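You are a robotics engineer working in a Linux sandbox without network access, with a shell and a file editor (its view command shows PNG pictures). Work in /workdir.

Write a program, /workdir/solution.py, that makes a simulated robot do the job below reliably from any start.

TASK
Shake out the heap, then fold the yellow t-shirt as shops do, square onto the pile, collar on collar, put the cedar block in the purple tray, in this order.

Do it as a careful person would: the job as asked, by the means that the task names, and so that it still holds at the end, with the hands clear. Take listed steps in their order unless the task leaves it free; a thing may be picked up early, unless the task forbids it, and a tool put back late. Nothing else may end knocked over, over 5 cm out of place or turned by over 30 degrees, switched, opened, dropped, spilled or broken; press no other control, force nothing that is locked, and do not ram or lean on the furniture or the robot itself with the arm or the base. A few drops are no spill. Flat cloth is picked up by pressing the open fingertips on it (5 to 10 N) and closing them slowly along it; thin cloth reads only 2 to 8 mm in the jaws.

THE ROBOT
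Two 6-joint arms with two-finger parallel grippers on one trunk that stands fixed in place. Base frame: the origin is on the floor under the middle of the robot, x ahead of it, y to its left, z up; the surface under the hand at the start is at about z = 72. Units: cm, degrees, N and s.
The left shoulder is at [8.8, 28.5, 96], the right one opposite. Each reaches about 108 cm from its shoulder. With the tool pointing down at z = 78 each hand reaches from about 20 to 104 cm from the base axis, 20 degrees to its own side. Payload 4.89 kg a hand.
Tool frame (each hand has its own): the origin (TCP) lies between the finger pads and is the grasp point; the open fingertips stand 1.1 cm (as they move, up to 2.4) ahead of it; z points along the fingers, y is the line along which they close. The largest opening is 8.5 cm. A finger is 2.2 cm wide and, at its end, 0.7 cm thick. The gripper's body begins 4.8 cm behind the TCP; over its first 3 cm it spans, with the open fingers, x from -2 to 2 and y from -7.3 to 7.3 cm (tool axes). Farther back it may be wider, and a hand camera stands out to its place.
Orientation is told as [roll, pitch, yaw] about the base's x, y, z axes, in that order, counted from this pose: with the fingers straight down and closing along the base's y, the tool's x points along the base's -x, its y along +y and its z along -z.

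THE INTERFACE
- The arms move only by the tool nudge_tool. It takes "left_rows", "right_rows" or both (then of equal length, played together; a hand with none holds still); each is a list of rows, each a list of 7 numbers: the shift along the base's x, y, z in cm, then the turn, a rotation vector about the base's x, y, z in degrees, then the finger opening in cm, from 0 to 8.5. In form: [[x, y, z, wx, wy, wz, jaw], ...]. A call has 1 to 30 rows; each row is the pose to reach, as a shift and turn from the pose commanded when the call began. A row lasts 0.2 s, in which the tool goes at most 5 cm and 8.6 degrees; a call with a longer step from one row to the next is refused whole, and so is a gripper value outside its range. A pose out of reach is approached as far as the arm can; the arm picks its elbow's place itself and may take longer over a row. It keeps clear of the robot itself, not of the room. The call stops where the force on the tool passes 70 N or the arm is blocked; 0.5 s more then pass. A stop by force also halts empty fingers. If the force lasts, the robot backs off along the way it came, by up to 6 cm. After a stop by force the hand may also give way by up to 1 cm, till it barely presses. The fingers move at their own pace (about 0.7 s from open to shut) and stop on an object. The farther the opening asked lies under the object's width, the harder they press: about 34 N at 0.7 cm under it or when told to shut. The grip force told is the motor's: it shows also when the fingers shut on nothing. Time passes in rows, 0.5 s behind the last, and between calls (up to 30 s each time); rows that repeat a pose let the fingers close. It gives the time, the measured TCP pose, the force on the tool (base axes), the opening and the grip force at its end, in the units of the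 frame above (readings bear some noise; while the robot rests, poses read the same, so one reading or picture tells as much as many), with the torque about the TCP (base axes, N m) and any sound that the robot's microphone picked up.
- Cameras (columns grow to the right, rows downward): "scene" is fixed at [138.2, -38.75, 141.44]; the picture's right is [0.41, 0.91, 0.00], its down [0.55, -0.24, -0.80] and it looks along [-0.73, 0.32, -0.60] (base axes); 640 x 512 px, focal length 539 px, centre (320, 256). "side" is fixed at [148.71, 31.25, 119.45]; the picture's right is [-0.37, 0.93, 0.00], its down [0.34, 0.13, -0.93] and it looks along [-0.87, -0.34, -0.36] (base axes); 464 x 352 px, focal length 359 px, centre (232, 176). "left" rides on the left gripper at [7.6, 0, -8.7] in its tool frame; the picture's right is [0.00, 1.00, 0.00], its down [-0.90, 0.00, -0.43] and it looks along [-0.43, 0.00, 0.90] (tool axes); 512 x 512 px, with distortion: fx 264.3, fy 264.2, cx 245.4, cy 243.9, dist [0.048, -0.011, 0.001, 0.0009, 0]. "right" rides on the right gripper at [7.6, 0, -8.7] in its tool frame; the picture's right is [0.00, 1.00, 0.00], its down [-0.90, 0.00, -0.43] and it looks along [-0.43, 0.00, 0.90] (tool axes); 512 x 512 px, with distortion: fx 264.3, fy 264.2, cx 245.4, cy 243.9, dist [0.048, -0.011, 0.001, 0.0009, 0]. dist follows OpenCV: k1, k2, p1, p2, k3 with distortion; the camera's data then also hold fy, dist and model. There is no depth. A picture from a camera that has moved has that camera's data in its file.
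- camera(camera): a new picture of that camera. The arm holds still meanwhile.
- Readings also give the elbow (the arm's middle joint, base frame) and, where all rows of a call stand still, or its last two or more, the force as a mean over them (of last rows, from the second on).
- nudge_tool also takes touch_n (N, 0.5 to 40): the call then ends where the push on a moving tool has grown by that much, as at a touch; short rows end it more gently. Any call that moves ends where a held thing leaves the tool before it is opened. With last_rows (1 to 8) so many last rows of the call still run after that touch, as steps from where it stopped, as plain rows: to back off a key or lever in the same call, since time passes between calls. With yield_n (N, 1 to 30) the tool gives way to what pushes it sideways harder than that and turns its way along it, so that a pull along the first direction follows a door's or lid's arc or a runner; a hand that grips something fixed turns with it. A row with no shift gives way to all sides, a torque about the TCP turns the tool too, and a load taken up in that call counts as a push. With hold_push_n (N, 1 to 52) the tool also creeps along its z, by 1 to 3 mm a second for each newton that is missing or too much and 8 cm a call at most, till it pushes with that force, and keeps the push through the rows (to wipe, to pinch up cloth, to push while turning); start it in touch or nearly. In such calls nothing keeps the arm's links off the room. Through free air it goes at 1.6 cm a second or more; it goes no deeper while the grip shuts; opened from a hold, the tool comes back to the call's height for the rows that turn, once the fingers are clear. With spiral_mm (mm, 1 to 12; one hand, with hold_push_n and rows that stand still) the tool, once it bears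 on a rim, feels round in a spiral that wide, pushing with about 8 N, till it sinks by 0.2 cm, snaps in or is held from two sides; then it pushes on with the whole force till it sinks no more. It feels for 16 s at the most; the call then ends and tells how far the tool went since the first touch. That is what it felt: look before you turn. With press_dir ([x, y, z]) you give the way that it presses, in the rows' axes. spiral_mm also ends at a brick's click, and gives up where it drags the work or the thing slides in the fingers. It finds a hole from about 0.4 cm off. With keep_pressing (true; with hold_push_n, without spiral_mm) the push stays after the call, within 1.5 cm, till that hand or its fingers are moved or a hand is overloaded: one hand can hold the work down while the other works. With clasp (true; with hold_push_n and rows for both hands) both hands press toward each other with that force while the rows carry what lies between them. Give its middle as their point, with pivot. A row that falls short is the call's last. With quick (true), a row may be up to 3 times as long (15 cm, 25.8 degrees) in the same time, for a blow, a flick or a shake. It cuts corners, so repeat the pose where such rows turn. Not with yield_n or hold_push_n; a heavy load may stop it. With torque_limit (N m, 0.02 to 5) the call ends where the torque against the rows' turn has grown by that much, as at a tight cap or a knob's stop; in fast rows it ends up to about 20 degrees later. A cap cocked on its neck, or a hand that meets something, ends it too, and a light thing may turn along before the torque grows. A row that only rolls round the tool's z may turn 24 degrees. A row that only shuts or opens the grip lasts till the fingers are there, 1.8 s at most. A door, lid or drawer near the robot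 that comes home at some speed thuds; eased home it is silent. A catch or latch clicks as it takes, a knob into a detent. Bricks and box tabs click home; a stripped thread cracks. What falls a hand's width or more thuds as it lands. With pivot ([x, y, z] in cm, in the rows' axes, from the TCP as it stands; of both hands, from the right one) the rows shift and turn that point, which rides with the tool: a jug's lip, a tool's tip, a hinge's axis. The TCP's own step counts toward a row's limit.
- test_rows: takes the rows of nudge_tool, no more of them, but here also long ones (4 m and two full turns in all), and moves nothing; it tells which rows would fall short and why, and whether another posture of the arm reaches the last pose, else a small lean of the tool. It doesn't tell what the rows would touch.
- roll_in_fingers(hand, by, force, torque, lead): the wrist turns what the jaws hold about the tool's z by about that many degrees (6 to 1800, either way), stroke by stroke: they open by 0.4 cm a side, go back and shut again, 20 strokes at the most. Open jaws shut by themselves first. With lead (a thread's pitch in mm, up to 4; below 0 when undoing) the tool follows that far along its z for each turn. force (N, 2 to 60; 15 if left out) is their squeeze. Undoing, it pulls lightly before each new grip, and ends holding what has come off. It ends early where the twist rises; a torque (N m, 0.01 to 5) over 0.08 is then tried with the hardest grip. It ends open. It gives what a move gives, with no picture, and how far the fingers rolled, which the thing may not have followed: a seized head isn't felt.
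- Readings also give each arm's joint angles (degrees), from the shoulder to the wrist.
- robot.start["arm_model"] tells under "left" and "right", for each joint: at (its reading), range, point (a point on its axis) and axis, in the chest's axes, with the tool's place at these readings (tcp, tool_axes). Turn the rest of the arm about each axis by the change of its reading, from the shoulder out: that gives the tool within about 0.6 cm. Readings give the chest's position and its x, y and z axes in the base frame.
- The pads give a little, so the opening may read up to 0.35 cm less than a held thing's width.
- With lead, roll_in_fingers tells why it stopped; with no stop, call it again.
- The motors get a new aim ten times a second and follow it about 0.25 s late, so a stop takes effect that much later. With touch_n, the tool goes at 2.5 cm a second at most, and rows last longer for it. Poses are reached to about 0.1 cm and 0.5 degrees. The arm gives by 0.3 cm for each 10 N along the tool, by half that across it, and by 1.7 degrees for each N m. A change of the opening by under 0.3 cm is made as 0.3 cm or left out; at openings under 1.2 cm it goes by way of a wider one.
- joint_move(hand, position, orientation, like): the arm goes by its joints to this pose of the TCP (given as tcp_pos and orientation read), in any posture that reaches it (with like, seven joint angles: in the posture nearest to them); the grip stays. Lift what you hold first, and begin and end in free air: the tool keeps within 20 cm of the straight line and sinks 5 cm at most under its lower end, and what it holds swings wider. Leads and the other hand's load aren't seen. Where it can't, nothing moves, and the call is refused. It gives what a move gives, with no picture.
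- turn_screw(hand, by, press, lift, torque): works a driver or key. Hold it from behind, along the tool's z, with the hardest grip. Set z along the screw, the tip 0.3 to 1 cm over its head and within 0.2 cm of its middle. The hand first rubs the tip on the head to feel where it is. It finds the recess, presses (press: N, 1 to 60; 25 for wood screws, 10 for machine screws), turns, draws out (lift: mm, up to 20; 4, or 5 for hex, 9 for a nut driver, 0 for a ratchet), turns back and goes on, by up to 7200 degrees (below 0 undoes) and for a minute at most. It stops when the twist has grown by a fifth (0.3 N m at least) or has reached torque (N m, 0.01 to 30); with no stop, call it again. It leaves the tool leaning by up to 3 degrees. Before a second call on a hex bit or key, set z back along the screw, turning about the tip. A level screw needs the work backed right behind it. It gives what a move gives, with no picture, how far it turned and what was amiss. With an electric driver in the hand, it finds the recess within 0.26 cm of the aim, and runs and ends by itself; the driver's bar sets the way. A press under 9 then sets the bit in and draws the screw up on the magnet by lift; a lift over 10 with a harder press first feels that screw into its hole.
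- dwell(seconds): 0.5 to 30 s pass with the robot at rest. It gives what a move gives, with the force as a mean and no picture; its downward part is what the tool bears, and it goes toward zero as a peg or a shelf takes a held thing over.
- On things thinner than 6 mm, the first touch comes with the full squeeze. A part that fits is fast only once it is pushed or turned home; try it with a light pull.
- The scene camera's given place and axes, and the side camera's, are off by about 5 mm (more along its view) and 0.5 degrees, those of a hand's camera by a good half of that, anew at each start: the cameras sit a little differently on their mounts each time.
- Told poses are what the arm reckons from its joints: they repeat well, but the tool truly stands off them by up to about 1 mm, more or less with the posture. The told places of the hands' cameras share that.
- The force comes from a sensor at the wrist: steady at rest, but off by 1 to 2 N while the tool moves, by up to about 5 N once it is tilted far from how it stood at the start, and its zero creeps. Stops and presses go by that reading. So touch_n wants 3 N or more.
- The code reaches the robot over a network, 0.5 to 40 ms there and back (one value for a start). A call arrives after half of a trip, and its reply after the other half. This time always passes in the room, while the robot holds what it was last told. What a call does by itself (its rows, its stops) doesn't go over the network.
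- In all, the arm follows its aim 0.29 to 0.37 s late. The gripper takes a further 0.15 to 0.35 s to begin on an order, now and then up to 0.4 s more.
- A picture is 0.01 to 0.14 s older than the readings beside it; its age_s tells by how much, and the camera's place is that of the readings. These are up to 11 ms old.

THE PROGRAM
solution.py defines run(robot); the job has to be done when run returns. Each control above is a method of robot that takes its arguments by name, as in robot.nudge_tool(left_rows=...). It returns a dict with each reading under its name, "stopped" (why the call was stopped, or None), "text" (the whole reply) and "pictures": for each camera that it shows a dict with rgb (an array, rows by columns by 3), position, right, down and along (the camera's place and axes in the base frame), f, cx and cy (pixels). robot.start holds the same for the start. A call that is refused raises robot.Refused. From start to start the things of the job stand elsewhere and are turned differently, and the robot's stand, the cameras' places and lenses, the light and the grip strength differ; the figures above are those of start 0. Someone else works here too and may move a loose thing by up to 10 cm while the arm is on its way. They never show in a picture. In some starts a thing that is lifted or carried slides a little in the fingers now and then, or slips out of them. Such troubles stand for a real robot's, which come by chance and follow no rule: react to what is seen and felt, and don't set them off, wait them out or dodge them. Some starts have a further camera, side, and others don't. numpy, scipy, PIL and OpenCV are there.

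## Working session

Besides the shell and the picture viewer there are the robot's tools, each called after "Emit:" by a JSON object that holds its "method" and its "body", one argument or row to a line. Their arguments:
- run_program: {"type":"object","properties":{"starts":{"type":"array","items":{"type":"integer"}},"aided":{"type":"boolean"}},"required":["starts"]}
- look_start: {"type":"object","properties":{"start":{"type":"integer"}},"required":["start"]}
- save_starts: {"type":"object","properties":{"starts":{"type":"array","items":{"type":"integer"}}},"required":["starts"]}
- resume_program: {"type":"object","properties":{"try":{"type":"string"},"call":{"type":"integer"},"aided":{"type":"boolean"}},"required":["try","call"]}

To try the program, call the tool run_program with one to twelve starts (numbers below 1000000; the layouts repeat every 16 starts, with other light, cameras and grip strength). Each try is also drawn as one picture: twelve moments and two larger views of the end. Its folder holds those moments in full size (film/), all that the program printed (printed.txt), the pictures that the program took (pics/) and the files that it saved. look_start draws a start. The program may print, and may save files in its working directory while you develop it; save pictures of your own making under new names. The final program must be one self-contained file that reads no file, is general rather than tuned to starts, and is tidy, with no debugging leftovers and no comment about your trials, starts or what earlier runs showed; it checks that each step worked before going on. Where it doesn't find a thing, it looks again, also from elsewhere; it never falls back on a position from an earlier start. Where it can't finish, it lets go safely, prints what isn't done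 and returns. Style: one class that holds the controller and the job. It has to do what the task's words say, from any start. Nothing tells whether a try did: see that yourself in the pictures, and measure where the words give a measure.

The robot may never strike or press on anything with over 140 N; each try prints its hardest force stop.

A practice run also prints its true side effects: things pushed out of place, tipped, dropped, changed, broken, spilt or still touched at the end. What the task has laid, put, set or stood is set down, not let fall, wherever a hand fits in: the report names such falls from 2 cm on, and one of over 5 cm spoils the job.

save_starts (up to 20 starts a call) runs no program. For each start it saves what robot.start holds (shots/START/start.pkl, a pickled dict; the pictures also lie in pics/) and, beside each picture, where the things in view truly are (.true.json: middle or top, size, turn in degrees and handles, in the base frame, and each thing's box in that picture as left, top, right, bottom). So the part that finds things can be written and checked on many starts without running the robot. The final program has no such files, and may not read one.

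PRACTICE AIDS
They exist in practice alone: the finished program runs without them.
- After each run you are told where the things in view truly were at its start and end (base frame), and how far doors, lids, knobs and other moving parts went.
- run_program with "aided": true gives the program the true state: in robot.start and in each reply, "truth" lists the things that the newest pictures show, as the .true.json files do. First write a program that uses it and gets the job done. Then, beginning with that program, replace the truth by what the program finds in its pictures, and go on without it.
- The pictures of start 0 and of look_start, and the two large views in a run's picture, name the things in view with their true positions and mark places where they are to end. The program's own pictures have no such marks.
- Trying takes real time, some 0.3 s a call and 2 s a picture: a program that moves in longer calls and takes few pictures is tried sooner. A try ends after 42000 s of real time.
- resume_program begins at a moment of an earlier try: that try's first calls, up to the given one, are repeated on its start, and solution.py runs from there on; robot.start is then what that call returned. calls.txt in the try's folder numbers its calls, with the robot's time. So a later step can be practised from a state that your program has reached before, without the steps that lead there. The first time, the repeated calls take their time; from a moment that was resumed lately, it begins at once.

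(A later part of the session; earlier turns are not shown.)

View /workdir/dev/o.png

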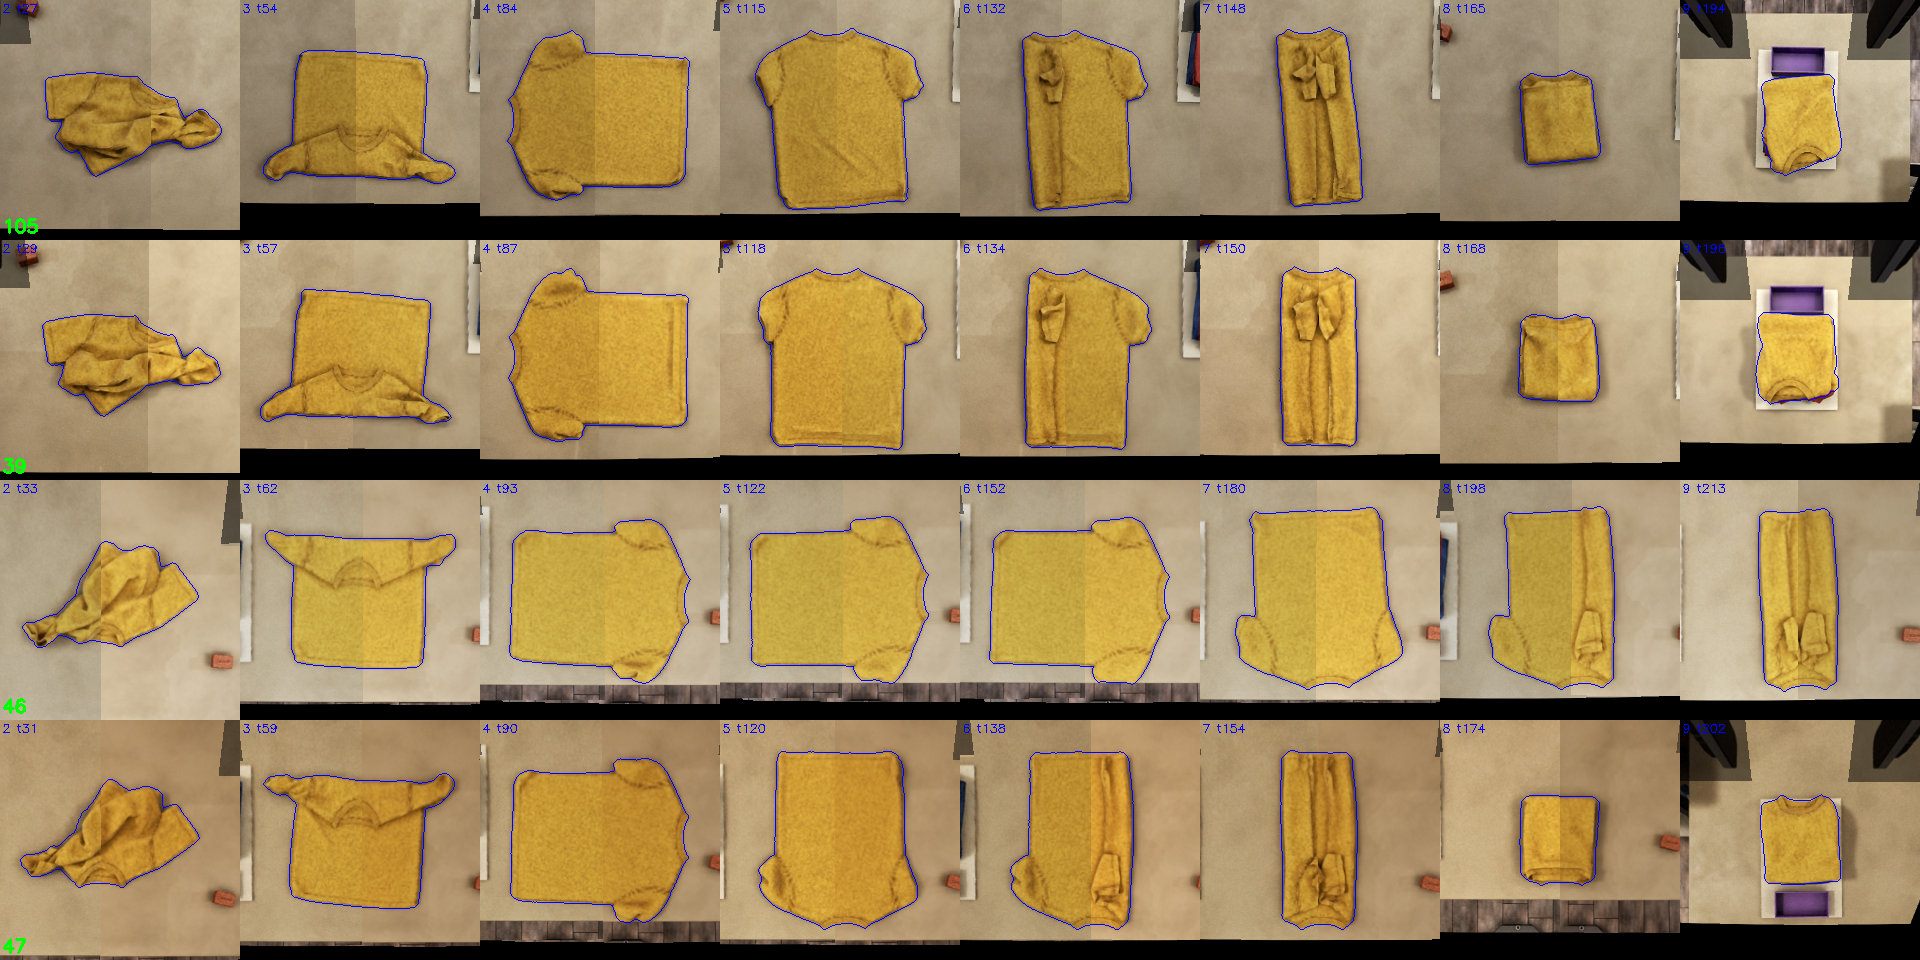

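```bash
cd /workdir && wc -l dev/main.py && sed -n 1,420p dev/main.py
```

```text
1109 dev/main.py
"""Shakes out a t-shirt, folds it as shops do, lays it on the pile and puts the block in the tray."""
import itertools

import cv2
import numpy as np
from scipy import ndimage, optimize
from scipy.spatial.transform import Rotation

HANDS = ("left", "right")
SIDE = {"left": 1.0, "right": -1.0}
OTHER = {"left": "right", "right": "left"}
BASE = {hand: np.array([6.0, 42.0 * SIDE[hand], 96.0]) for hand in HANDS}
TABLE = 72.0
AHEAD = np.array([1.0, 0.0])
UP = np.array([0.0, 0.0, 1.0])
TOOL_DOWN = np.diag([-1.0, 1.0, -1.0])

# A pose is a vector: the point between the fingertips, the yaw, the wrist's lean (x, y) and the opening.
TIP, XY, YAW, LEAN, JAW = slice(0, 3), slice(0, 2), 3, slice(4, 6), 6

# Pictures are redrawn on a level map of the room.
CELL = 0.25
CORNER = np.array([10.0, -95.0])
GRID = CORNER + CELL * np.stack(np.meshgrid(np.arange(500), np.arange(780), indexing="ij"), -1)

# Half of the flat shirt's outline, as (along from the hem, across from the middle).
SHIRT = np.array([(0, 0), (0, 15.5), (25, 16), (25.2, 18), (29, 19.8), (34, 18.8), (37, 15), (38, 13),
                  (41.6, 6.5), (42.8, 5.2), (41.8, 2.5), (41.6, 0)])
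FLAT = np.vstack([SHIRT, SHIRT[-2:0:-1] * (1, -1)])
LENGTH = SHIRT[:, 0].max()
HEM = 2 * SHIRT[1, 1]
PILE = 4.7
ROUNDS = 9
ATTEMPTS = 3


def unit(v):
    v = np.asarray(v, float)
    return v / (np.linalg.norm(v, axis=-1, keepdims=True) + 1e-9)


def across(v):
    """The level vector turned a quarter to the left."""
    return np.array([-v[1], v[0]])


def heading(v):
    return float(np.degrees(np.arctan2(v[1], v[0])))


def direction(angle):
    return np.array([np.cos(np.radians(angle)), np.sin(np.radians(angle))])


def nearest(angle, to, period=360.0):
    """The angle, shifted by whole periods as near as can be to another."""
    return to + (angle - to + period / 2) % period - period / 2


def pose(xy, height, yaw=0.0, lean=(0.0, 0.0), jaw=0.0):
    return np.array([xy[0], xy[1], TABLE + height, yaw, lean[0], lean[1], jaw], float)


def shifted(p, xy=(0.0, 0.0), up=0.0, jaw=None):
    p = p + [xy[0], xy[1], up, 0, 0, 0, 0]
    if jaw is not None:
        p[JAW] = jaw
    return p


def rotation(p):
    return Rotation.from_rotvec([-p[5], p[4], 0.0], degrees=True) * Rotation.from_rotvec(UP * p[YAW], degrees=True)


def backward(p):
    """The unit vector from the fingertips to the wrist."""
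    tilt = np.radians(np.hypot(p[4], p[5]))
    return np.append(unit(p[LEAN]) * np.sin(tilt), np.cos(tilt))


def tcp(p):
    finger = np.sqrt(5.7 ** 2 - (max(p[JAW], 1.0) / 2 - 0.5) ** 2) - 3.2
    return p[TIP] + backward(p) * finger


def cells(points):
    """Map coordinates of level points, for sampling."""
    return np.moveaxis((np.asarray(points) - CORNER) / CELL, -1, 0)


def sample(image, points):
    return ndimage.map_coordinates(image, cells(points), order=1, mode="nearest")


def resampled(ring, step):
    """Evenly spaced points round a closed outline."""
    ring = np.vstack([ring, ring[:1]])
    run = np.append(0.0, np.cumsum(np.linalg.norm(np.diff(ring, axis=0), axis=1)))
    stops = np.linspace(0.0, run[-1], max(int(run[-1] / step), 8), endpoint=False)
    return np.stack([np.interp(stops, run, ring[:, k]) for k in (0, 1)], 1)


def outline(mask):
    """The outline of a region, counter-clockwise, a point every 0.4 cm."""
    rings = cv2.findContours(mask.astype(np.uint8), cv2.RETR_EXTERNAL, cv2.CHAIN_APPROX_NONE)[0]
    ring = CORNER + CELL * max(rings, key=len)[:, 0, ::-1]
    if cv2.contourArea(ring.astype(np.float32), oriented=True) < 0:
        ring = ring[::-1]
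    return resampled(ndimage.gaussian_filter1d(ring, 1.0, axis=0, mode="wrap"), 0.4)


def regions(mask, least, most=np.inf):
    """The connected regions with an area between two bounds (square cm), the largest first."""
    labels, _ = ndimage.label(mask)
    areas = np.bincount(labels.ravel())[1:] * CELL ** 2
    return [ndimage.binary_fill_holes(labels == k + 1) for k in np.argsort(-areas) if least <= areas[k] <= most]


def rectangle(mask):
    """A region's middle, its long axis, its length and its width."""
    box = cv2.boxPoints(cv2.minAreaRect(GRID[mask].astype(np.float32))).astype(float)
    short, long = sorted((box[1] - box[0], box[2] - box[1]), key=np.linalg.norm)
    return box.mean(0), unit(long), np.linalg.norm(long), np.linalg.norm(short)


def hull(mask):
    filled = np.zeros(mask.shape, np.uint8)
    cv2.fillConvexPoly(filled, cv2.convexHull(cv2.findNonZero(mask.astype(np.uint8))), 1)
    return filled > 0


def depth_in(mask):
    """How far each cell lies inside a region (cm)."""
    return cv2.distanceTransform(mask.astype(np.uint8), cv2.DIST_L2, cv2.DIST_MASK_PRECISE) * CELL


def placed(frame, points):
    """Points given as (along, across) in a frame (x, y, heading), on the table."""
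    along = direction(frame[2])
    return frame[:2] + np.asarray(points, float) @ np.array([along, across(along)])


def local(frame, points):
    along = direction(frame[2])
    return (points - frame[:2]) @ np.array([along, across(along)]).T


class Setback(Exception):
    """A step did not work."""


class ShirtFolder:
    """The controller of both arms, and the job."""

    def __init__(self, robot):
        self.robot = robot
        self.state = robot.start
        self.aim = {hand: self.measured(hand, pose(AHEAD, 0, jaw=min(self.width(hand), 8.5))) for hand in HANDS}
        self.table = (np.abs(GRID[..., 0] - 68) < 18) & (np.abs(GRID[..., 1]) < 25)
        self.room = self.pile = self.size = self.tray = self.block = self.shirt = None
        self.piled = False

    # ---- the arms

    def width(self, hand):
        return self.state[hand + "_grip_width"]

    def force(self, hand):
        return np.array(self.state[hand + "_contact_force"], float)

    def measured(self, hand, like):
        """The hand's pose as it reads, with the opening of another pose and its yaw near that one's."""
        turn = Rotation.from_euler("xyz", self.state[hand + "_orientation"], degrees=True)
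        axis = turn.apply(UP)
        p = pose(AHEAD, 0, lean=unit(axis[:2]) * np.degrees(np.arccos(min(axis[2], 1.0))), jaw=like[JAW])
        p[YAW] = nearest((rotation(p).inv() * turn).as_rotvec(degrees=True)[2], like[YAW])
        p[TIP] += self.state[hand + "_tcp_pos"] - tcp(p)
        return p

    @staticmethod
    def joints(hand, p):
        """The arm's wrist, the knuckle before it, its plane's normal and its span from the base."""
        tool = -backward(p)
        wrist = tcp(p) - 24.2 * tool
        flat = (wrist - BASE[hand])[:2]
        angle = heading(flat) + SIDE[hand] * np.degrees(np.arcsin(min(1.0, 13.4 / np.linalg.norm(flat))))
        left = np.append(across(direction(angle)), 0.0)
        knuckle = wrist - 10.0 * unit(np.cross(tool, left))
        return wrist, knuckle, left, knuckle + 13.4 * SIDE[hand] * left - BASE[hand]

    def spare(self, hand, p):
        """How much reach the arm has left (cm)."""
        return 81.6 - np.linalg.norm(self.joints(hand, p)[3])

    def twist(self, hand, p):
        """The angle of the arm's last joint."""
        wrist, knuckle, left, _ = self.joints(hand, p)
        link, facing = unit(wrist - knuckle), rotation(p).apply([1.0, 0.0, 0.0])
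        angle = np.degrees(np.arctan2(np.cross(link, facing) @ backward(p), link @ facing))
        return nearest(angle, p[YAW] - heading(left) + 90)

    def links(self, hand, p):
        """The arm as a chain of balls: their middles and radii."""
        wrist, knuckle, left, span = self.joints(hand, p)
        base, inward, link = BASE[hand], -SIDE[hand] * left, unit(wrist - knuckle)
        length = np.linalg.norm(span)
        along = np.clip((length ** 2 + 42.5 ** 2 - 39.2 ** 2) / (2 * length), -42.5, 42.5)
        elbow = base + unit(span) * along + np.cross(unit(span), left) * np.sqrt(42.5 ** 2 - along ** 2)
        lens_side, closing, tool = (rotation(p).as_matrix() @ TOOL_DOWN).T
        palm = tcp(p) - 7.5 * tool
        spread = closing * (1.5 + 0.42 * p[JAW])
        lens = palm + 7.6 * lens_side - 2.5 * tool
        parts = [(base + 13.8 * inward, elbow + 13.8 * inward, 6.0), (elbow, base + span, 5.0),
                 (base + span, knuckle + inward, 5.0), (knuckle - link, wrist + link, 5.0),
                 (wrist - tool, palm - 3 * tool, 4.8), (palm - spread, palm + spread, 2.6),
                 (lens, lens - 2 * tool, 3.2), (palm, p[TIP] - 1.5 * tool, 1.5 + 0.4 * p[JAW])]
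        steps = np.linspace(0, 1, 12)[:, None]
        return np.vstack([a + steps * (b - a) for a, b, _ in parts]), np.repeat([r for *_, r in parts], len(steps))

    def gap(self, poses):
        """The least gap between the two arms (cm)."""
        (p, r), (q, s) = (self.links(hand, poses[hand]) for hand in HANDS)
        return float((np.linalg.norm(p[:, None] - q[None], axis=2) - r[:, None] - s[None]).min())

    def margin(self, ways):
        """How well the arms can follow their ways together; below 0 they can't."""
        worst = np.inf
        for left, right in zip(ways["left"], ways["right"]):
            poses = {"left": left, "right": right}
            worst = min(worst, self.gap(poses))
            for hand, p in poses.items():
                worst = min(worst, 20 * self.spare(hand, p), (168 - abs(self.twist(hand, p))) / 2)
        return worst

    def reaching(self, hand, p, toward=None):
        """The pose, leant toward the arm's base no more than its reach needs."""
        if self.spare(hand, p) >= 0.6:
            return p
        toward = unit(BASE[hand][:2] - p[XY]) if toward is None else toward
        leant = p.copy()
        leant[LEAN] = 68.0 * toward
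        low, high = 0.0, 1.0
        for _ in range(7):
            share = (low + high) / 2
            low, high = (low, share) if self.spare(hand, p + share * (leant - p)) >= 0.6 else (share, high)
        return p + high * (leant - p)

    def play(self, paths, **options):
        """Plays one pose a row, and tells whether the hands got to the end."""
        count = max(len(path) for path in paths.values())
        for first in range(0, count, 30):
            rows, ends = {}, {}
            for hand, path in paths.items():
                part = (path + [path[-1]] * (count - len(path)))[first:first + 30]
                origin, undo = tcp(self.aim[hand]), rotation(self.aim[hand]).inv()
                rows[hand + "_rows"] = [np.r_[tcp(p) - origin, (rotation(p) * undo).as_rotvec(degrees=True),
                                              np.clip(p[JAW], 0.0, 8.5)].tolist() for p in part]
                ends[hand] = part[-1]
            self.state = self.robot.nudge_tool(**rows, **options)
            self.odd()  # dev
            found = {hand: self.measured(hand, end) for hand, end in ends.items()}
            arrived = not self.state["stopped"] and all(
                np.linalg.norm(found[hand][TIP] - end[TIP]) < 1.8 and np.abs(found[hand] - end)[3:6].max() < 7
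                for hand, end in ends.items())
            self.aim.update(ends if arrived else found)
            if not arrived:
                return False
        return True

    def rows(self, ways, step=4.8, turn=8.3):
        """Cuts the hands' ways (poses or lists of poses, passed together) into rows."""
        ways = {hand: way if isinstance(way, list) else [way] for hand, way in ways.items()}
        paths = {hand: [self.aim[hand]] for hand in ways}
        for k in range(max(len(way) for way in ways.values())):
            legs = {hand: (paths[hand][-1], way[min(k, len(way) - 1)]) for hand, way in ways.items()}
            for count in itertools.count(1):
                if all(self.short(a, b, count, step, turn) for a, b in legs.values()):
                    break
            for hand, (a, b) in legs.items():
                paths[hand] += list(np.linspace(a, b, count + 1)[1:])
        return {hand: path[1:] for hand, path in paths.items()}

    @staticmethod
    def short(a, b, count, step, turn):
        """Whether so many rows from one pose to another each keep within a shift and a turn."""
        if np.linalg.norm((b - a)[TIP]) > count * step:
            return False
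        poses = np.linspace(a, b, count + 1)
        return all(np.linalg.norm(tcp(q) - tcp(p)) <= step
                   and np.degrees((rotation(q) * rotation(p).inv()).magnitude()) <= turn
                   for p, q in zip(poses, poses[1:]))

    def move(self, ways, step=4.8, turn=8.3):
        """Takes the hands along their ways, leaning them where their reach needs it."""
        paths = {hand: [p if self.spare(hand, p) > 0.2 else self.reaching(hand, p) for p in path]
                 for hand, path in self.rows(ways, step, turn).items()}
        for _ in range(4):
            if self.play(self.rows(paths, 4.95, 8.55)):
                return
            if self.state["stopped"]:
                break
            apart = sum(np.linalg.norm(np.array(path)[:, TIP] - self.aim[hand][TIP], axis=1)
                        for hand, path in paths.items())
            paths = {hand: path[min(np.argmin(apart) + 2, len(path) - 1):] for hand, path in paths.items()}
        raise Setback("an arm was held up: %s" % (self.state["stopped"] or "out of reach"))

    @staticmethod
    def rest(hand):
        return pose((42.0, 42.0 * SIDE[hand]), 30.0, jaw=4.0)

    def travel(self, goals, height=16.0):
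        """Takes the hands to their goals over the things on the table and clear of each other."""
        goals = {**self.aim, **goals}

        def raised(poses):
            return {hand: self.reaching(hand, shifted(p, up=max(0.0, TABLE + height - p[2])))
                    for hand, p in poses.items()}

        start, end = raised(self.aim), raised(goals)
        rest = {hand: self.rest(hand) for hand in HANDS}
        detours = [[]] + [[{**start, hand: end[hand]}] for hand in HANDS]
        detours += [[{**start, hand: rest[hand]}, {**end, hand: rest[hand]}] for hand in HANDS]
        detours += [[{**start, first: rest[first]}, rest, {**rest, last: end[last]}]
                    for first in HANDS for last in HANDS]
        choices = []
        for detour in detours:
            stops = [start, *detour, end]
            ways = {hand: [self.reaching(hand, p) for a, b in zip(stops, stops[1:])
                           for p in np.linspace(a[hand], b[hand], 6)[1:]] for hand in HANDS}
            choices.append((min(self.gap(dict(zip(HANDS, pair))) for pair in zip(*ways.values())), stops))
            if choices[-1][0] >= min(1.0, self.gap(start) - 0.1, self.gap(end) - 0.1):
                break
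        stops = [self.aim, *max(choices, key=lambda choice: choice[0])[1], goals]
        stops = [b for a, b in zip(stops, stops[1:]) if any(np.abs(a[h] - b[h]).max() > 0.05 for h in HANDS)]
        if stops:
            self.move({hand: [stop[hand] for stop in stops] for hand in HANDS})

    # ---- the eyes

    @staticmethod
    def redrawn(picture, height):
        """A picture's colours on the map at some height, and how much each cell's view is worth."""
        rays = np.dstack([GRID, np.full(GRID.shape[:2], TABLE + height)]) - picture["position"]
        axes = np.array([picture["right"], picture["down"], picture["along"]])
        x, y, depth = np.moveaxis((rays @ axes.T).astype(np.float32), -1, 0)
        x, y = (np.clip(c / np.maximum(depth, 1e-3), -1.5, 1.5) for c in (x, y))
        k1, k2, p1, p2, k3 = picture.get("dist", np.zeros(5))
        r2 = x * x + y * y
        gain = 1 + r2 * (k1 + r2 * (k2 + r2 * k3))
        u = (x * gain + 2 * p1 * x * y + p2 * (r2 + 2 * x * x)) * picture["f"] + picture["cx"]
        v = (y * gain + p1 * (r2 + 2 * y * y) + 2 * p2 * x * y) * picture.get("fy", picture["f"]) + picture["cy"]
        past_fingers = (y < 0.1) | ((np.abs(x) < 0.26) & (y < 0.5))
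        seen = (depth > 1) & (u > 1) & (u < picture["rgb"].shape[1] - 2) & (v > 1) & past_fingers
        rgb = cv2.remap(picture["rgb"], u.astype(np.float32), v.astype(np.float32), cv2.INTER_LINEAR)
        return rgb.astype(np.float32) + 4, seen * (2500 / (np.maximum(depth, 1) ** 2 * (1 + r2))) ** 3

    def tints(self, pictures, height):
        """Redness, blueness and lightness against the table's, as logarithms, from several pictures."""
        total, weights = 0.0, 1e-9
        for picture in pictures:
            rgb, weight = self.redrawn(picture, height)
            tones = rgb[self.table & (weight > 0)][::7]
            red, blue = np.log(tones[:, ::2] / tones[:, 1:2]).T
            tones = tones[(np.abs(red - 0.1) < 0.2) & (np.abs(blue + 0.22) < 0.22)]
            if len(tones):
                total = total + rgb / np.median(tones, axis=0) * weight[..., None]
                weights = weights + weight
        if np.ndim(weights) == 0:
            raise Setback("the table is not in view")
        rgb = np.log(cv2.GaussianBlur((total + 1e-9) / weights[..., None], (0, 0), 0.7))
        return rgb[..., 0] - rgb[..., 1], rgb[..., 2] - rgb[..., 1], np.where(weights > 1e-8, rgb[..., 1], np.nan)

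    def coloured(self, pictures, height):
        """Where the table shows yellow, red or purple, and where it is seen at all."""
        red, blue, light = self.tints(pictures, height)
        inside = depth_in(self.table) > 2.0
        masks = {"yellow": (blue < -0.33) & (red < 0.2 - 0.35 * blue) & (depth_in(~self.table) < 4.0),
                 "red": (red > 0.2) & (red > 0.15 - 0.45 * blue) & (blue < 0.3) & inside,
                 "purple": (blue > 0.35) & (red > 0.0) & inside}
        return {"seen": ~np.isnan(light), **{name: ndimage.binary_opening(mask) for name, mask in masks.items()}}

    def pictures(self, hands=HANDS):
        return [self.robot.camera(camera=hand)["pictures"][hand] for hand in hands]

    def viewpoint(self, hand, spot, distance):
        """A pose from which the hand's camera looks down on a spot, as steeply as the arm can."""
        home = unit(BASE[hand][:2] - spot)
        for lean in range(0, 50, 5):
            p = pose(spot - 0.04 * distance * AHEAD + home * (distance - 10) * np.sin(np.radians(lean)),
                     (distance - 10) * np.cos(np.radians(lean)), lean=home * lean, jaw=8.5)
            if self.spare(hand, p) > 0.6:
                break
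        return p

    def look(self, spot, distance=52.0):
        """Pictures of a spot from both hands, side by side over it."""
        spot = np.clip(spot, (45.0, -25.0), (78.0, 25.0))
        self.travel({hand: self.viewpoint(hand, spot + (0.0, 14.0 * SIDE[hand]), distance) for hand in HANDS})
        return self.pictures()

    def look_closely(self, hand, spot, distance):
        """A picture of a spot from one hand, with the other at rest."""
        self.travel({hand: self.viewpoint(hand, spot, distance), OTHER[hand]: self.rest(OTHER[hand])})
        return self.pictures([hand])

    def survey(self):
        """Finds the table and the things on it, from further places if the first don't show them."""
        pictures = []
        for x, y, lean in ((48, 26, 0), (48, 26, -30), (42, 42, 10), (58, 42, -15)):
            self.travel({hand: pose((x, y * SIDE[hand]), 54.0, lean=(lean, 0), jaw=8.5) for hand in HANDS})
            pictures += self.pictures()
            if len(pictures) >= 4 and (self.pile is not None or self.find_table(pictures)) and self.chart(pictures):
                return
        raise Setback("the shirt or the pile is not to be seen")

    def find_table(self, pictures):
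        """Takes the table's top as the rectangle round the largest plain area."""
        red, blue, light = self.tints(pictures, 0.0)
        light = np.nan_to_num(light, nan=-9.0)
        rough = ndimage.uniform_filter(np.abs(light - ndimage.uniform_filter(light, 7)), 7)
```

```bash
cd /workdir && sed -n 420,780p dev/main.py
```

```text
        rough = ndimage.uniform_filter(np.abs(light - ndimage.uniform_filter(light, 7)), 7)
        plain = (np.abs(red) < 0.07) & (np.abs(blue) < 0.11) & (np.abs(light) < 0.7) & (rough < 0.03)
        for core in regions(depth_in(plain) > 5.0, 500.0):
            middle, axis, length, width = rectangle(depth_in(~core) < 5.5)
            self.table = (np.abs(local(np.append(middle, heading(axis)), GRID)) < (length / 2, width / 2)).all(2)
            return True
        return False

    def chart(self, pictures):
        """Notes where the things are and what room is free. Tells whether the shirt and the pile are known."""
        masks = self.coloured(pictures, 1.5)
        shirts, piles, trays = regions(masks["yellow"], 120.0), regions(masks["red"], 150.0), self.trays(masks)
        if piles and (self.pile is None or piles[0].sum() * CELL ** 2 > 350.0):
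            self.pile = np.append(GRID[piles[0]].mean(0), 0.0 if self.pile is None else self.pile[2])
            self.room = self.table & (depth_in(~hull(piles[0] | trays[0] if trays else piles[0])) > 4.5)
        if self.pile is None or not shirts:
            return False
        self.shirt = shirts[0]
        self.tray = next((GRID[tray].mean(0) for tray in trays), None)
        self.block = next((GRID[block].mean(0) for block in self.blocks(masks)), None)
        return True

    @staticmethod
    def trays(masks):
        return regions(ndimage.binary_opening(masks["purple"], np.ones((7, 7))), 25.0)

    def blocks(self, masks):
        return [mask for mask in regions(masks["red"], 6.0, 50.0)
                if rectangle(mask)[2] < 9.0 and rectangle(mask)[3] > 1.8
                and np.abs(local(self.pile, GRID[mask].mean(0))).max() > 14.0]

    def free_spot(self, size, wanted):
        """The middle of a free rectangle of the table, as near as can be to a wanted spot."""
        window = np.round(np.array(size) / CELL).astype(int)
        taken = ~self.room | (self.block is not None and np.linalg.norm(GRID - self.block, axis=2) < 3.5)
        blocked = ndimage.uniform_filter(taken.astype(np.float32), window) * size[0] * size[1]
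        cost = np.linalg.norm((GRID - wanted) * (1.5, 1.0), axis=2) + 0.7 * blocked
        return GRID[np.unravel_index(np.argmin(cost), cost.shape)]

    def measure_pile(self):
        """Takes the pile's middle and the heading of its collar from close above."""
        hand = "left" if self.pile[1] > 0 else "right"
        for distance in (42.0, 52.0):
            masks = self.coloured(self.look_closely(hand, self.pile[:2], distance), 3.5)
            for top in regions(masks["red"], 150.0)[:1]:
                middle, _, length, width = rectangle(top)
                self.pile[:2] = middle
                if masks["seen"][depth_in(~top) < 1.0].all():
                    self.size = np.array([length, width]) + 0.7
                    axis = self.side_axis(top)
                    along = (GRID[top] - middle) @ axis
                    notched = np.sum(along > along.max() - 1.5) < np.sum(along < along.min() + 1.5)
                    self.pile[2] = heading(axis if notched else -axis)
                    self.note('pile', self.pile, self.size)  # dev
                    return
        raise Setback("the pile is not to be seen")

    @staticmethod
    def side_axis(mask):
        """The direction of the line midway between an oblong region's long sides."""
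        middle, axis, length, _ = rectangle(mask)
        points = local(np.append(middle, heading(axis)), GRID[mask])
        inner = points[np.abs(points[:, 0]) < length / 2 - 3.5]
        return direction(heading(axis) + np.degrees(np.arctan(np.polyfit(inner[:, 0], inner[:, 1], 1)[0])))

    def see_shirt(self, spot, height=0.4):
        """Takes the shirt's region from above a spot, going after it if it isn't all in view."""
        for attempt in range(4):
            pictures = self.look(spot, 52.0 + 4 * attempt)
            masks = self.coloured(pictures, height)
            found = regions(masks["yellow"], 120.0)
            self.block = next((GRID[block].mean(0) for block in self.blocks(masks)), self.block)
            if found:
                self.shirt = found[0]
                if masks["seen"][depth_in(~self.shirt) < 1.0].all():
                    break
            else:
                self.survey()
            spot = GRID[self.shirt].mean(0)
        self.snap(pictures, height)  # dev
        return pictures

    def fit(self, model, frame):
        """The frame in which an outline fits the shirt best, with little regard to the sleeves."""
        model = resampled(model, 0.8)
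        outside = depth_in(~self.shirt) - depth_in(self.shirt)
        weight = np.where((model[:, 0] > 24.0) & (np.abs(model[:, 1]) > 12.0), 0.1, 1.0)
        return optimize.least_squares(lambda f: weight * sample(outside, placed(f, model)), frame, loss="cauchy",
                                      f_scale=0.5, x_scale=(1, 1, 3), max_nfev=30).x

    def hem(self):
        """The frame of the shirt, if a straight hem with square corners shows."""
        ring = outline(self.shirt)
        before, after = unit(ring - np.roll(ring, 8, 0)), unit(np.roll(ring, -8, 0) - ring)
        bend = np.degrees(np.arctan2(before[:, 0] * after[:, 1] - before[:, 1] * after[:, 0], (before * after).sum(1)))
        corners = np.flatnonzero((bend > 35) & (bend == ndimage.maximum_filter1d(bend, 17, mode="wrap")))
        outside = depth_in(~self.shirt) - depth_in(self.shirt)
        found = []
        for i, j in itertools.permutations(corners, 2):
            edge = ring[j] - ring[i]
            if abs(np.linalg.norm(edge) - HEM) < 4.0 and (j - i) % len(ring) * 0.4 < HEM + 7.0:
                frame = np.append((ring[i] + ring[j]) / 2, heading(across(edge)))
                half = np.linalg.norm(edge) / 2
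                model = [(0, w) for w in np.linspace(-half, half, 15)]
                model += [(s, side * half) for s in np.arange(2, 17, 2) for side in (1, -1)]
                found.append((np.abs(sample(outside, placed(frame, model))).mean(), frame, ring[[i, j]]))
        self.note('hems', [(round(e, 2), f) for e, f, c in found])  # dev
        error, frame, ends = min(found, key=lambda item: item[0], default=(np.inf, None, None))
        return (frame, ends) if error < 1.6 else (None, None)

    def shows_front(self, pictures, frame, height):
        """Whether the front's deep neckline shows in the middle under the collar."""
        window = np.dstack(np.meshgrid(np.arange(LENGTH - 11, LENGTH, 0.1), np.arange(-8, 8, 0.1), indexing="ij"))
        angles = np.radians(np.linspace(-60, 60, 25))
        arcs = np.array([(11 - top - deep * np.cos(angles), 8 + shift + half * np.sin(angles))
                         for top in np.arange(-0.4, 2.7, 0.2) for deep in (4.6, 5.1, 5.6)
                         for half in (4.5, 5.0, 5.5, 6.0) for shift in np.arange(-1.6, 1.7, 0.4)])
        scores = []
        for picture in pictures:
            light = sample(np.log(self.redrawn(picture, height)[0][..., :2].sum(2)), placed(frame, window))
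            groove = ndimage.gaussian_filter(light, 7.0) - ndimage.gaussian_filter(light, 1.5)
            depths = ndimage.map_coordinates(groove, 10 * arcs.swapaxes(0, 1), order=1)
            scores.append(np.percentile(depths, 35, axis=1).max())
        self.note('front', np.array(scores) * 1000)  # dev
        return np.mean(scores) > 0.023

    # ---- handling cloth

    def pinching(self, hand, spot, out, thick=0.2, jaw=4.0, normal=None):
        """The pose with one fingertip on the cloth at a spot and the other outside its edge, and the way out.

        Where the reach is short, the hand leans along the edge, or its jaws swing a little, rather toward a normal.
        """
        choices = []
        for swing in (0, 22, -22, 45, -45):
            way = direction(heading(out) + swing)
            aside = across(way) * (1.0 if across(way) @ (BASE[hand][:2] - spot) > 0 else -1.0)
            p = pose(spot + way * jaw / 2, thick / 2, nearest(heading(way) - 90, -60 * SIDE[hand], 180.0),
                     way * np.degrees(0.6 * thick / jaw), jaw)
            p = self.reaching(hand, p, aside)
            lean = p[LEAN] @ aside
            cost = lean + 0.5 * abs(swing) - (0.0 if normal is None else 8.0 * way @ normal)
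            choices.append((cost, shifted(p, up=1.1 * np.sin(np.radians(lean))), way))
        return min(choices, key=lambda choice: choice[0])[1:]

    def pinch(self, grips, press=7.0):
        """Presses the open fingertips down and sweeps the outer one in. Tells whether all hands hold cloth."""
        self.travel({hand: shifted(p, up=2.0) for hand, (p, _) in grips.items()}, 13.0)
        free = {hand: self.force(hand)[2] for hand in grips}
        goals = {hand: shifted(p, up=-0.15) for hand, (p, _) in grips.items()}
        for _ in range(6):
            self.move({hand: [p, p] for hand, p in goals.items()}, step=1.2)
            lack = {hand: press - (self.force(hand)[2] - free[hand]) for hand in grips}
            self.show('down')  # dev
            goals = {hand: shifted(p, up=-0.35 if lack[hand] > press - 1 else -lack[hand] / 33.0)
                     for hand, p in goals.items()}
            if all(-12.0 < lack[hand] < press - 2.0 for hand in grips):
                break
        paths = {}
        for hand, p in goals.items():
            out = grips[hand][1]
            openings = np.r_[np.linspace(p[JAW], 0.0, int(p[JAW] / 0.8) + 1), 0.0, 0.0, 0.0]
            closed = np.minimum(p[JAW] - np.r_[p[JAW], openings[:-1]], p[JAW] - 0.5)
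            paths[hand] = [shifted(p, across(out) * 0.15 * (1 - k % 2) - out * closed[k] / 2, jaw=opening)
                           for k, opening in enumerate(openings)]
        self.play(paths)
        self.show('pinched')  # dev
        return self.holding(grips)

    def holding(self, hands):
        return all(self.width(hand) > 0.1 for hand in hands)

    def release(self, hands=HANDS, jaw=3.0):
        """Opens the fingers where they are, draws them out of the cloth and straightens the hands."""
        ways = {}
        for hand in hands:
            p, back = shifted(self.aim[hand], jaw=max(jaw, self.aim[hand][JAW])), backward(self.aim[hand])
            clear = shifted(p, back[:2] * 3.0, 8.0)
            clear[LEAN] /= 2
            way = [shifted(p, up=0.2 * k) for k in range(1, 5)] + [shifted(p, back[:2] * 2.0, 0.8 + back[2] * 2.0), clear]
            ways[hand] = [self.reaching(hand, p) for p in way]
        self.move(ways)

    def corner_grip(self, hand, tip, thick=0.3, normal=None):
        """The pinch of the shirt's corner at a tip of its outline."""
        near = GRID[self.shirt]
        inward = unit(near[np.linalg.norm(near - tip, axis=1) < 6.0].mean(0) - tip)
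        return self.pinching(hand, tip + inward * 3.0, -inward, thick, normal=normal)

    def far_ends(self):
        """The two points of the shirt's outline that lie farthest apart."""
        ring = outline(self.shirt)
        apart = np.linalg.norm(ring[:, None] - ring[None], axis=2)
        return ring[list(np.unravel_index(np.argmax(apart), apart.shape))]

    def trailing_ends(self, drawn):
        """The two corners that hung lowest when the shirt was laid by drawing it in some direction."""
        ring = outline(self.shirt)
        ends = np.array([ring[np.argmax(ring @ (side * across(drawn) - drawn))] for side in (0.8, -0.8)])
        if np.linalg.norm(ends[0] - ends[1]) < 18.0:
            sides = ring[[np.argmax(ring @ across(drawn)), np.argmin(ring @ across(drawn))]]
            ends[1] = sides[np.argmax(np.linalg.norm(sides - ends[0], axis=1))]
        return ends

    def sleeve_ends(self, frame):
        """The upper corners of the two cuffs."""
        ring = outline(self.shirt)
        return np.array([ring[np.argmax(local(frame, ring) @ (0.6, side))] for side in (1, -1)])

    def see_heap(self, hand, height):
        """Takes the shirt's region from close above with one hand."""
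        pictures = self.look_closely(hand, GRID[self.shirt].mean(0), 44.0)
        self.shirt = next(iter(regions(self.coloured(pictures, height)["yellow"], 120.0)), self.shirt)
        self.snap(pictures, height)  # dev

    def fetch(self, middle):
        """Draws the heap by one end to where both hands reach it."""
        hand = "left" if GRID[self.shirt].mean(0)[1] > middle[1] else "right"
        self.see_heap(hand, 0.8)
        spot = GRID[self.shirt].mean(0)
        tip = min(self.far_ends(), key=lambda end: SIDE[hand] * end[1])
        grip, out = self.corner_grip(hand, tip, 0.6)
        yaw = grip[YAW] + nearest(heading(middle - tip) - heading(tip - spot), 0.0)
        yaw = np.clip(yaw, -60 * SIDE[hand] - 80, -60 * SIDE[hand] + 80)
        end = middle - (0.0, 16.0 * SIDE[hand])
        if self.pinch({hand: (grip, out)}):
            way = [shifted(grip, up=5.0, jaw=0.0), pose(end, 4.0, yaw), pose(end, 1.0, yaw)]
            self.move({hand: [self.reaching(hand, p) for p in way]}, step=4.0)
        self.release([hand], 4.0)

    def lift_off(self, middle):
        """Lifts the shirt off the pile by its top layer, and lays it down where both hands reach it."""
        hand = "left" if self.pile[1] > 0 else "right"
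        self.see_heap(hand, PILE)
        spot = GRID[np.unravel_index(np.argmax(depth_in(self.shirt)), self.shirt.shape)]
        grip, out = self.pinching(hand, spot, across(AHEAD) * SIDE[hand], 0.0, 5.0)
        self.travel({hand: shifted(grip, up=14.0)})
        if self.pinch({hand: (shifted(grip, up=self.lower(hand, grip)), out)}, 5.0):
            first, last = (middle + (0.0, side * SIDE[hand]) for side in (10.0, -14.0))
            way = [pose(spot, 48.0, grip[YAW]), *(pose(*stop, grip[YAW]) for stop in ((first, 48.0), (first, 26.0), (last, 1.0)))]
            self.move({hand: [self.reaching(hand, p) for p in way]}, step=3.0)
        self.release([hand], 4.0)

    def turned(self, hand, grip, normal, spot, height, turn=0.0, over=0.0, lean=35.0):
        """The pose in which a grip follows its edge, turned level by an angle and turned over by a share."""
        slant = nearest(heading(grip[1]) - heading(normal), 0.0)
        edge = direction(heading(normal) + turn)
        outward = direction(slant) * (np.cos(np.pi * over), 1.0) @ np.array([edge, across(edge)])
        return self.reaching(hand, pose(spot, height, grip[0][YAW] + turn - 2 * slant * over,
                                        lean * min(1.0, 2 * over) * outward))

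    def easiest(self, grips, ways):
        """Of the two ways round that each hand can pinch, those that leave most room: the margin, grips and ways."""
        ways = {hand: [p, shifted(p, -out * p[JAW] / 2, jaw=0.0), *ways[hand]] for hand, (p, out) in grips.items()}
        turns = {}
        for hand in HANDS:
            twists = np.array([self.twist(hand, p) for p in ways[hand]])
            turns[hand] = sorted((0, 180, -180), key=lambda turn: np.abs(twists + turn).max())[:2]
        choices = []
        for pair in itertools.product(*turns.values()):
            whole = {hand: [p + np.eye(7)[YAW] * turn for p in ways[hand]] for hand, turn in zip(HANDS, pair)}
            choices.append((self.margin(whole), {hand: (whole[hand][0], grips[hand][1]) for hand in HANDS},
                            {hand: whole[hand][2:] for hand in HANDS}))
            if choices[-1][0] > 3.0:
                break
        return max(choices, key=lambda choice: choice[0])

    def held_way(self, grips, normal, stops, half):
        """The hands' poses while they hold an edge: each stop is its middle, height, turn and share turned over."""
        start = heading(grips["left"][0][XY] - grips["right"][0][XY])
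        return {hand: [self.turned(hand, grips[hand], normal, middle + SIDE[hand] * half * direction(start + turn),
                                   height, turn, over) for middle, height, turn, over in stops] for hand in HANDS}

    def lay_out(self, ends, normal, options, length):
        """Lifts the shirt by two corners, pulls it taut, shakes it and lays it down by drawing it along.

        The normal points out of the edge between the corners, if they have one. Each option is (its merit, the
        middle of the place, the direction to draw in, whether to turn the shirt over). Gives the place
        and the direction, or None for that if the shirt didn't stay in both hands.
        """
        plans = []
        for pair, bias in itertools.product((ends, ends[::-1]), [None] if normal is None else [normal, -normal]):
            grips = {hand: self.corner_grip(hand, end, normal=bias) for hand, end in zip(HANDS, pair)}
            edge = grips["left"][0][XY] - grips["right"][0][XY]
            for (merit, middle, drawn, flip), side in itertools.product(options, (1, -1)):
                line = side * across(drawn)
                turn = nearest(heading(line) - heading(edge), 0.0)
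                if line[1] < -0.5 or edge[1] < -15.0 or abs(turn) > 125:
                    continue
                if normal is not None and flip != (direction(heading(normal) + turn) @ drawn < 0):
                    continue
                first, last = middle - drawn * (length / 2 + 1.0), middle + drawn * (length / 2 - 2.0)
                here = ends.mean(0)
                stops = [(here, 8.0, 0.0, 0.2), (here, 24.0, 0.0, 0.4), ((here + middle) / 2, 47.0, turn / 3, 0.5),
                         ((middle + first) / 2, 47.0, turn, 0.5), (first, length + 2.0, turn, 0.5)]
                stops += [(first + f * (last - first), (1 - f) * (length - 4.0) + 1.2, turn, 0.5 + f * f / 2)
                          for f in np.linspace(0.1, 1.0, 5)]
                stops = [(*stop[:3], stop[3] * flip) for stop in stops]
                ways = self.held_way(grips, drawn if normal is None else normal, stops[1::2],
                                     min(np.linalg.norm(edge) / 2, 15.0))
                margin, chosen, _ = self.easiest(grips, ways)
                plans.append((3.0 * min(margin, 2.2) + merit - abs(turn) / 100, chosen, stops, middle, drawn))
        self.note('plans', np.array([p[0] for p in plans]))  # dev
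        _, grips, stops, middle, drawn = max(plans, key=lambda plan: plan[0])
        normal = drawn if normal is None else normal
        if not self.pinch(grips):
            self.release()
            return GRID[self.shirt].mean(0), None
        half = np.linalg.norm(self.aim["left"][XY] - self.aim["right"][XY]) / 2
        self.move(self.held_way(grips, normal, stops[:4], np.clip(half - 0.5, 10.0, 21.0)))
        self.show('lifted')  # dev
        if self.holding(HANDS):
            half = self.stretch() - 0.3
            self.shake(drawn)
        self.peek()  # dev
        kept = self.holding(HANDS)
        self.move(self.held_way(grips, normal, stops[4:], np.clip(half, 10.0, 21.0)), step=4.0)
        self.show('laid')  # dev
        self.release()
        return middle, drawn if kept else None

    def stretch(self):
        """Moves the hands apart until the cloth between them is taut. Gives half their distance."""
        line = self.aim["left"][XY] - self.aim["right"][XY]
        room = np.clip(23.0 - np.linalg.norm(line) / 2, 0.5, 8.0)
        ways = {hand: [self.reaching(hand, shifted(self.aim[hand], SIDE[hand] * unit(line) * room * f))
                       for f in (0.25, 0.5, 0.75, 1.0)] for hand in HANDS}
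        self.play(self.rows(ways, step=0.5), touch_n=3.5)
        self.show('taut')  # dev
        return np.linalg.norm(self.aim["left"][XY] - self.aim["right"][XY]) / 2

    def shake(self, way):
        """Flaps the hanging shirt to and fro, then lets it come to rest."""
        line = unit(self.aim["left"][XY] - self.aim["right"][XY])
        beats = [(4, -5), (4, -5), (-4, 0), (-4, 0), (4, -6), (-3, 0), (3, -6), (-3, 0), (0, -6), (0, 0)] + [(0, 0)] * 4
        self.play({hand: [self.reaching(hand, shifted(self.aim[hand], way * out * 0.8 - SIDE[hand] * line * 0.5, up))
                          for out, up in beats] for hand in HANDS}, quick=True)

    def turn_over(self, takes, normal, height, spread=0.0):
        """Folds an edge over in an arc, along which the hands spread. Each take is (spot, thickness, goal).

        Tells whether both hands got hold of the cloth; if not, it stays where it was.
        """
        plans = []
        for pair in (takes, takes[::-1]):
            grips, ways = {}, {}
            for hand, (spot, thick, goal), other in zip(HANDS, pair, pair[::-1]):
                grips[hand] = self.pinching(hand, spot, normal, thick)
                arc, apart = 0.3 * np.linalg.norm(goal - spot), spread * unit(spot - other[0])
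                ways[hand] = [self.turned(hand, grips[hand], normal,
                                          spot + (goal - spot) * (1 - np.cos(np.pi * f)) / 2 + apart * np.sin(np.pi * f),
                                          0.3 + f * (height - 0.3) + arc * np.sin(np.pi * f), over=f)
                              for f in np.linspace(0.125, 1.0, 8)]
            margin, grips, ways = self.easiest(grips, ways)
            leaning = sum(np.linalg.norm(grips[hand][0][LEAN]) for hand in HANDS)
            plans.append((min(margin, 3.0) - leaning / 10, grips, ways))
        self.note('plans', np.array([p[0] for p in plans]))  # dev
        _, grips, ways = max(plans, key=lambda plan: plan[0])
        held = self.pinch(grips)
        if held:
            self.move(ways, step=3.0)
```

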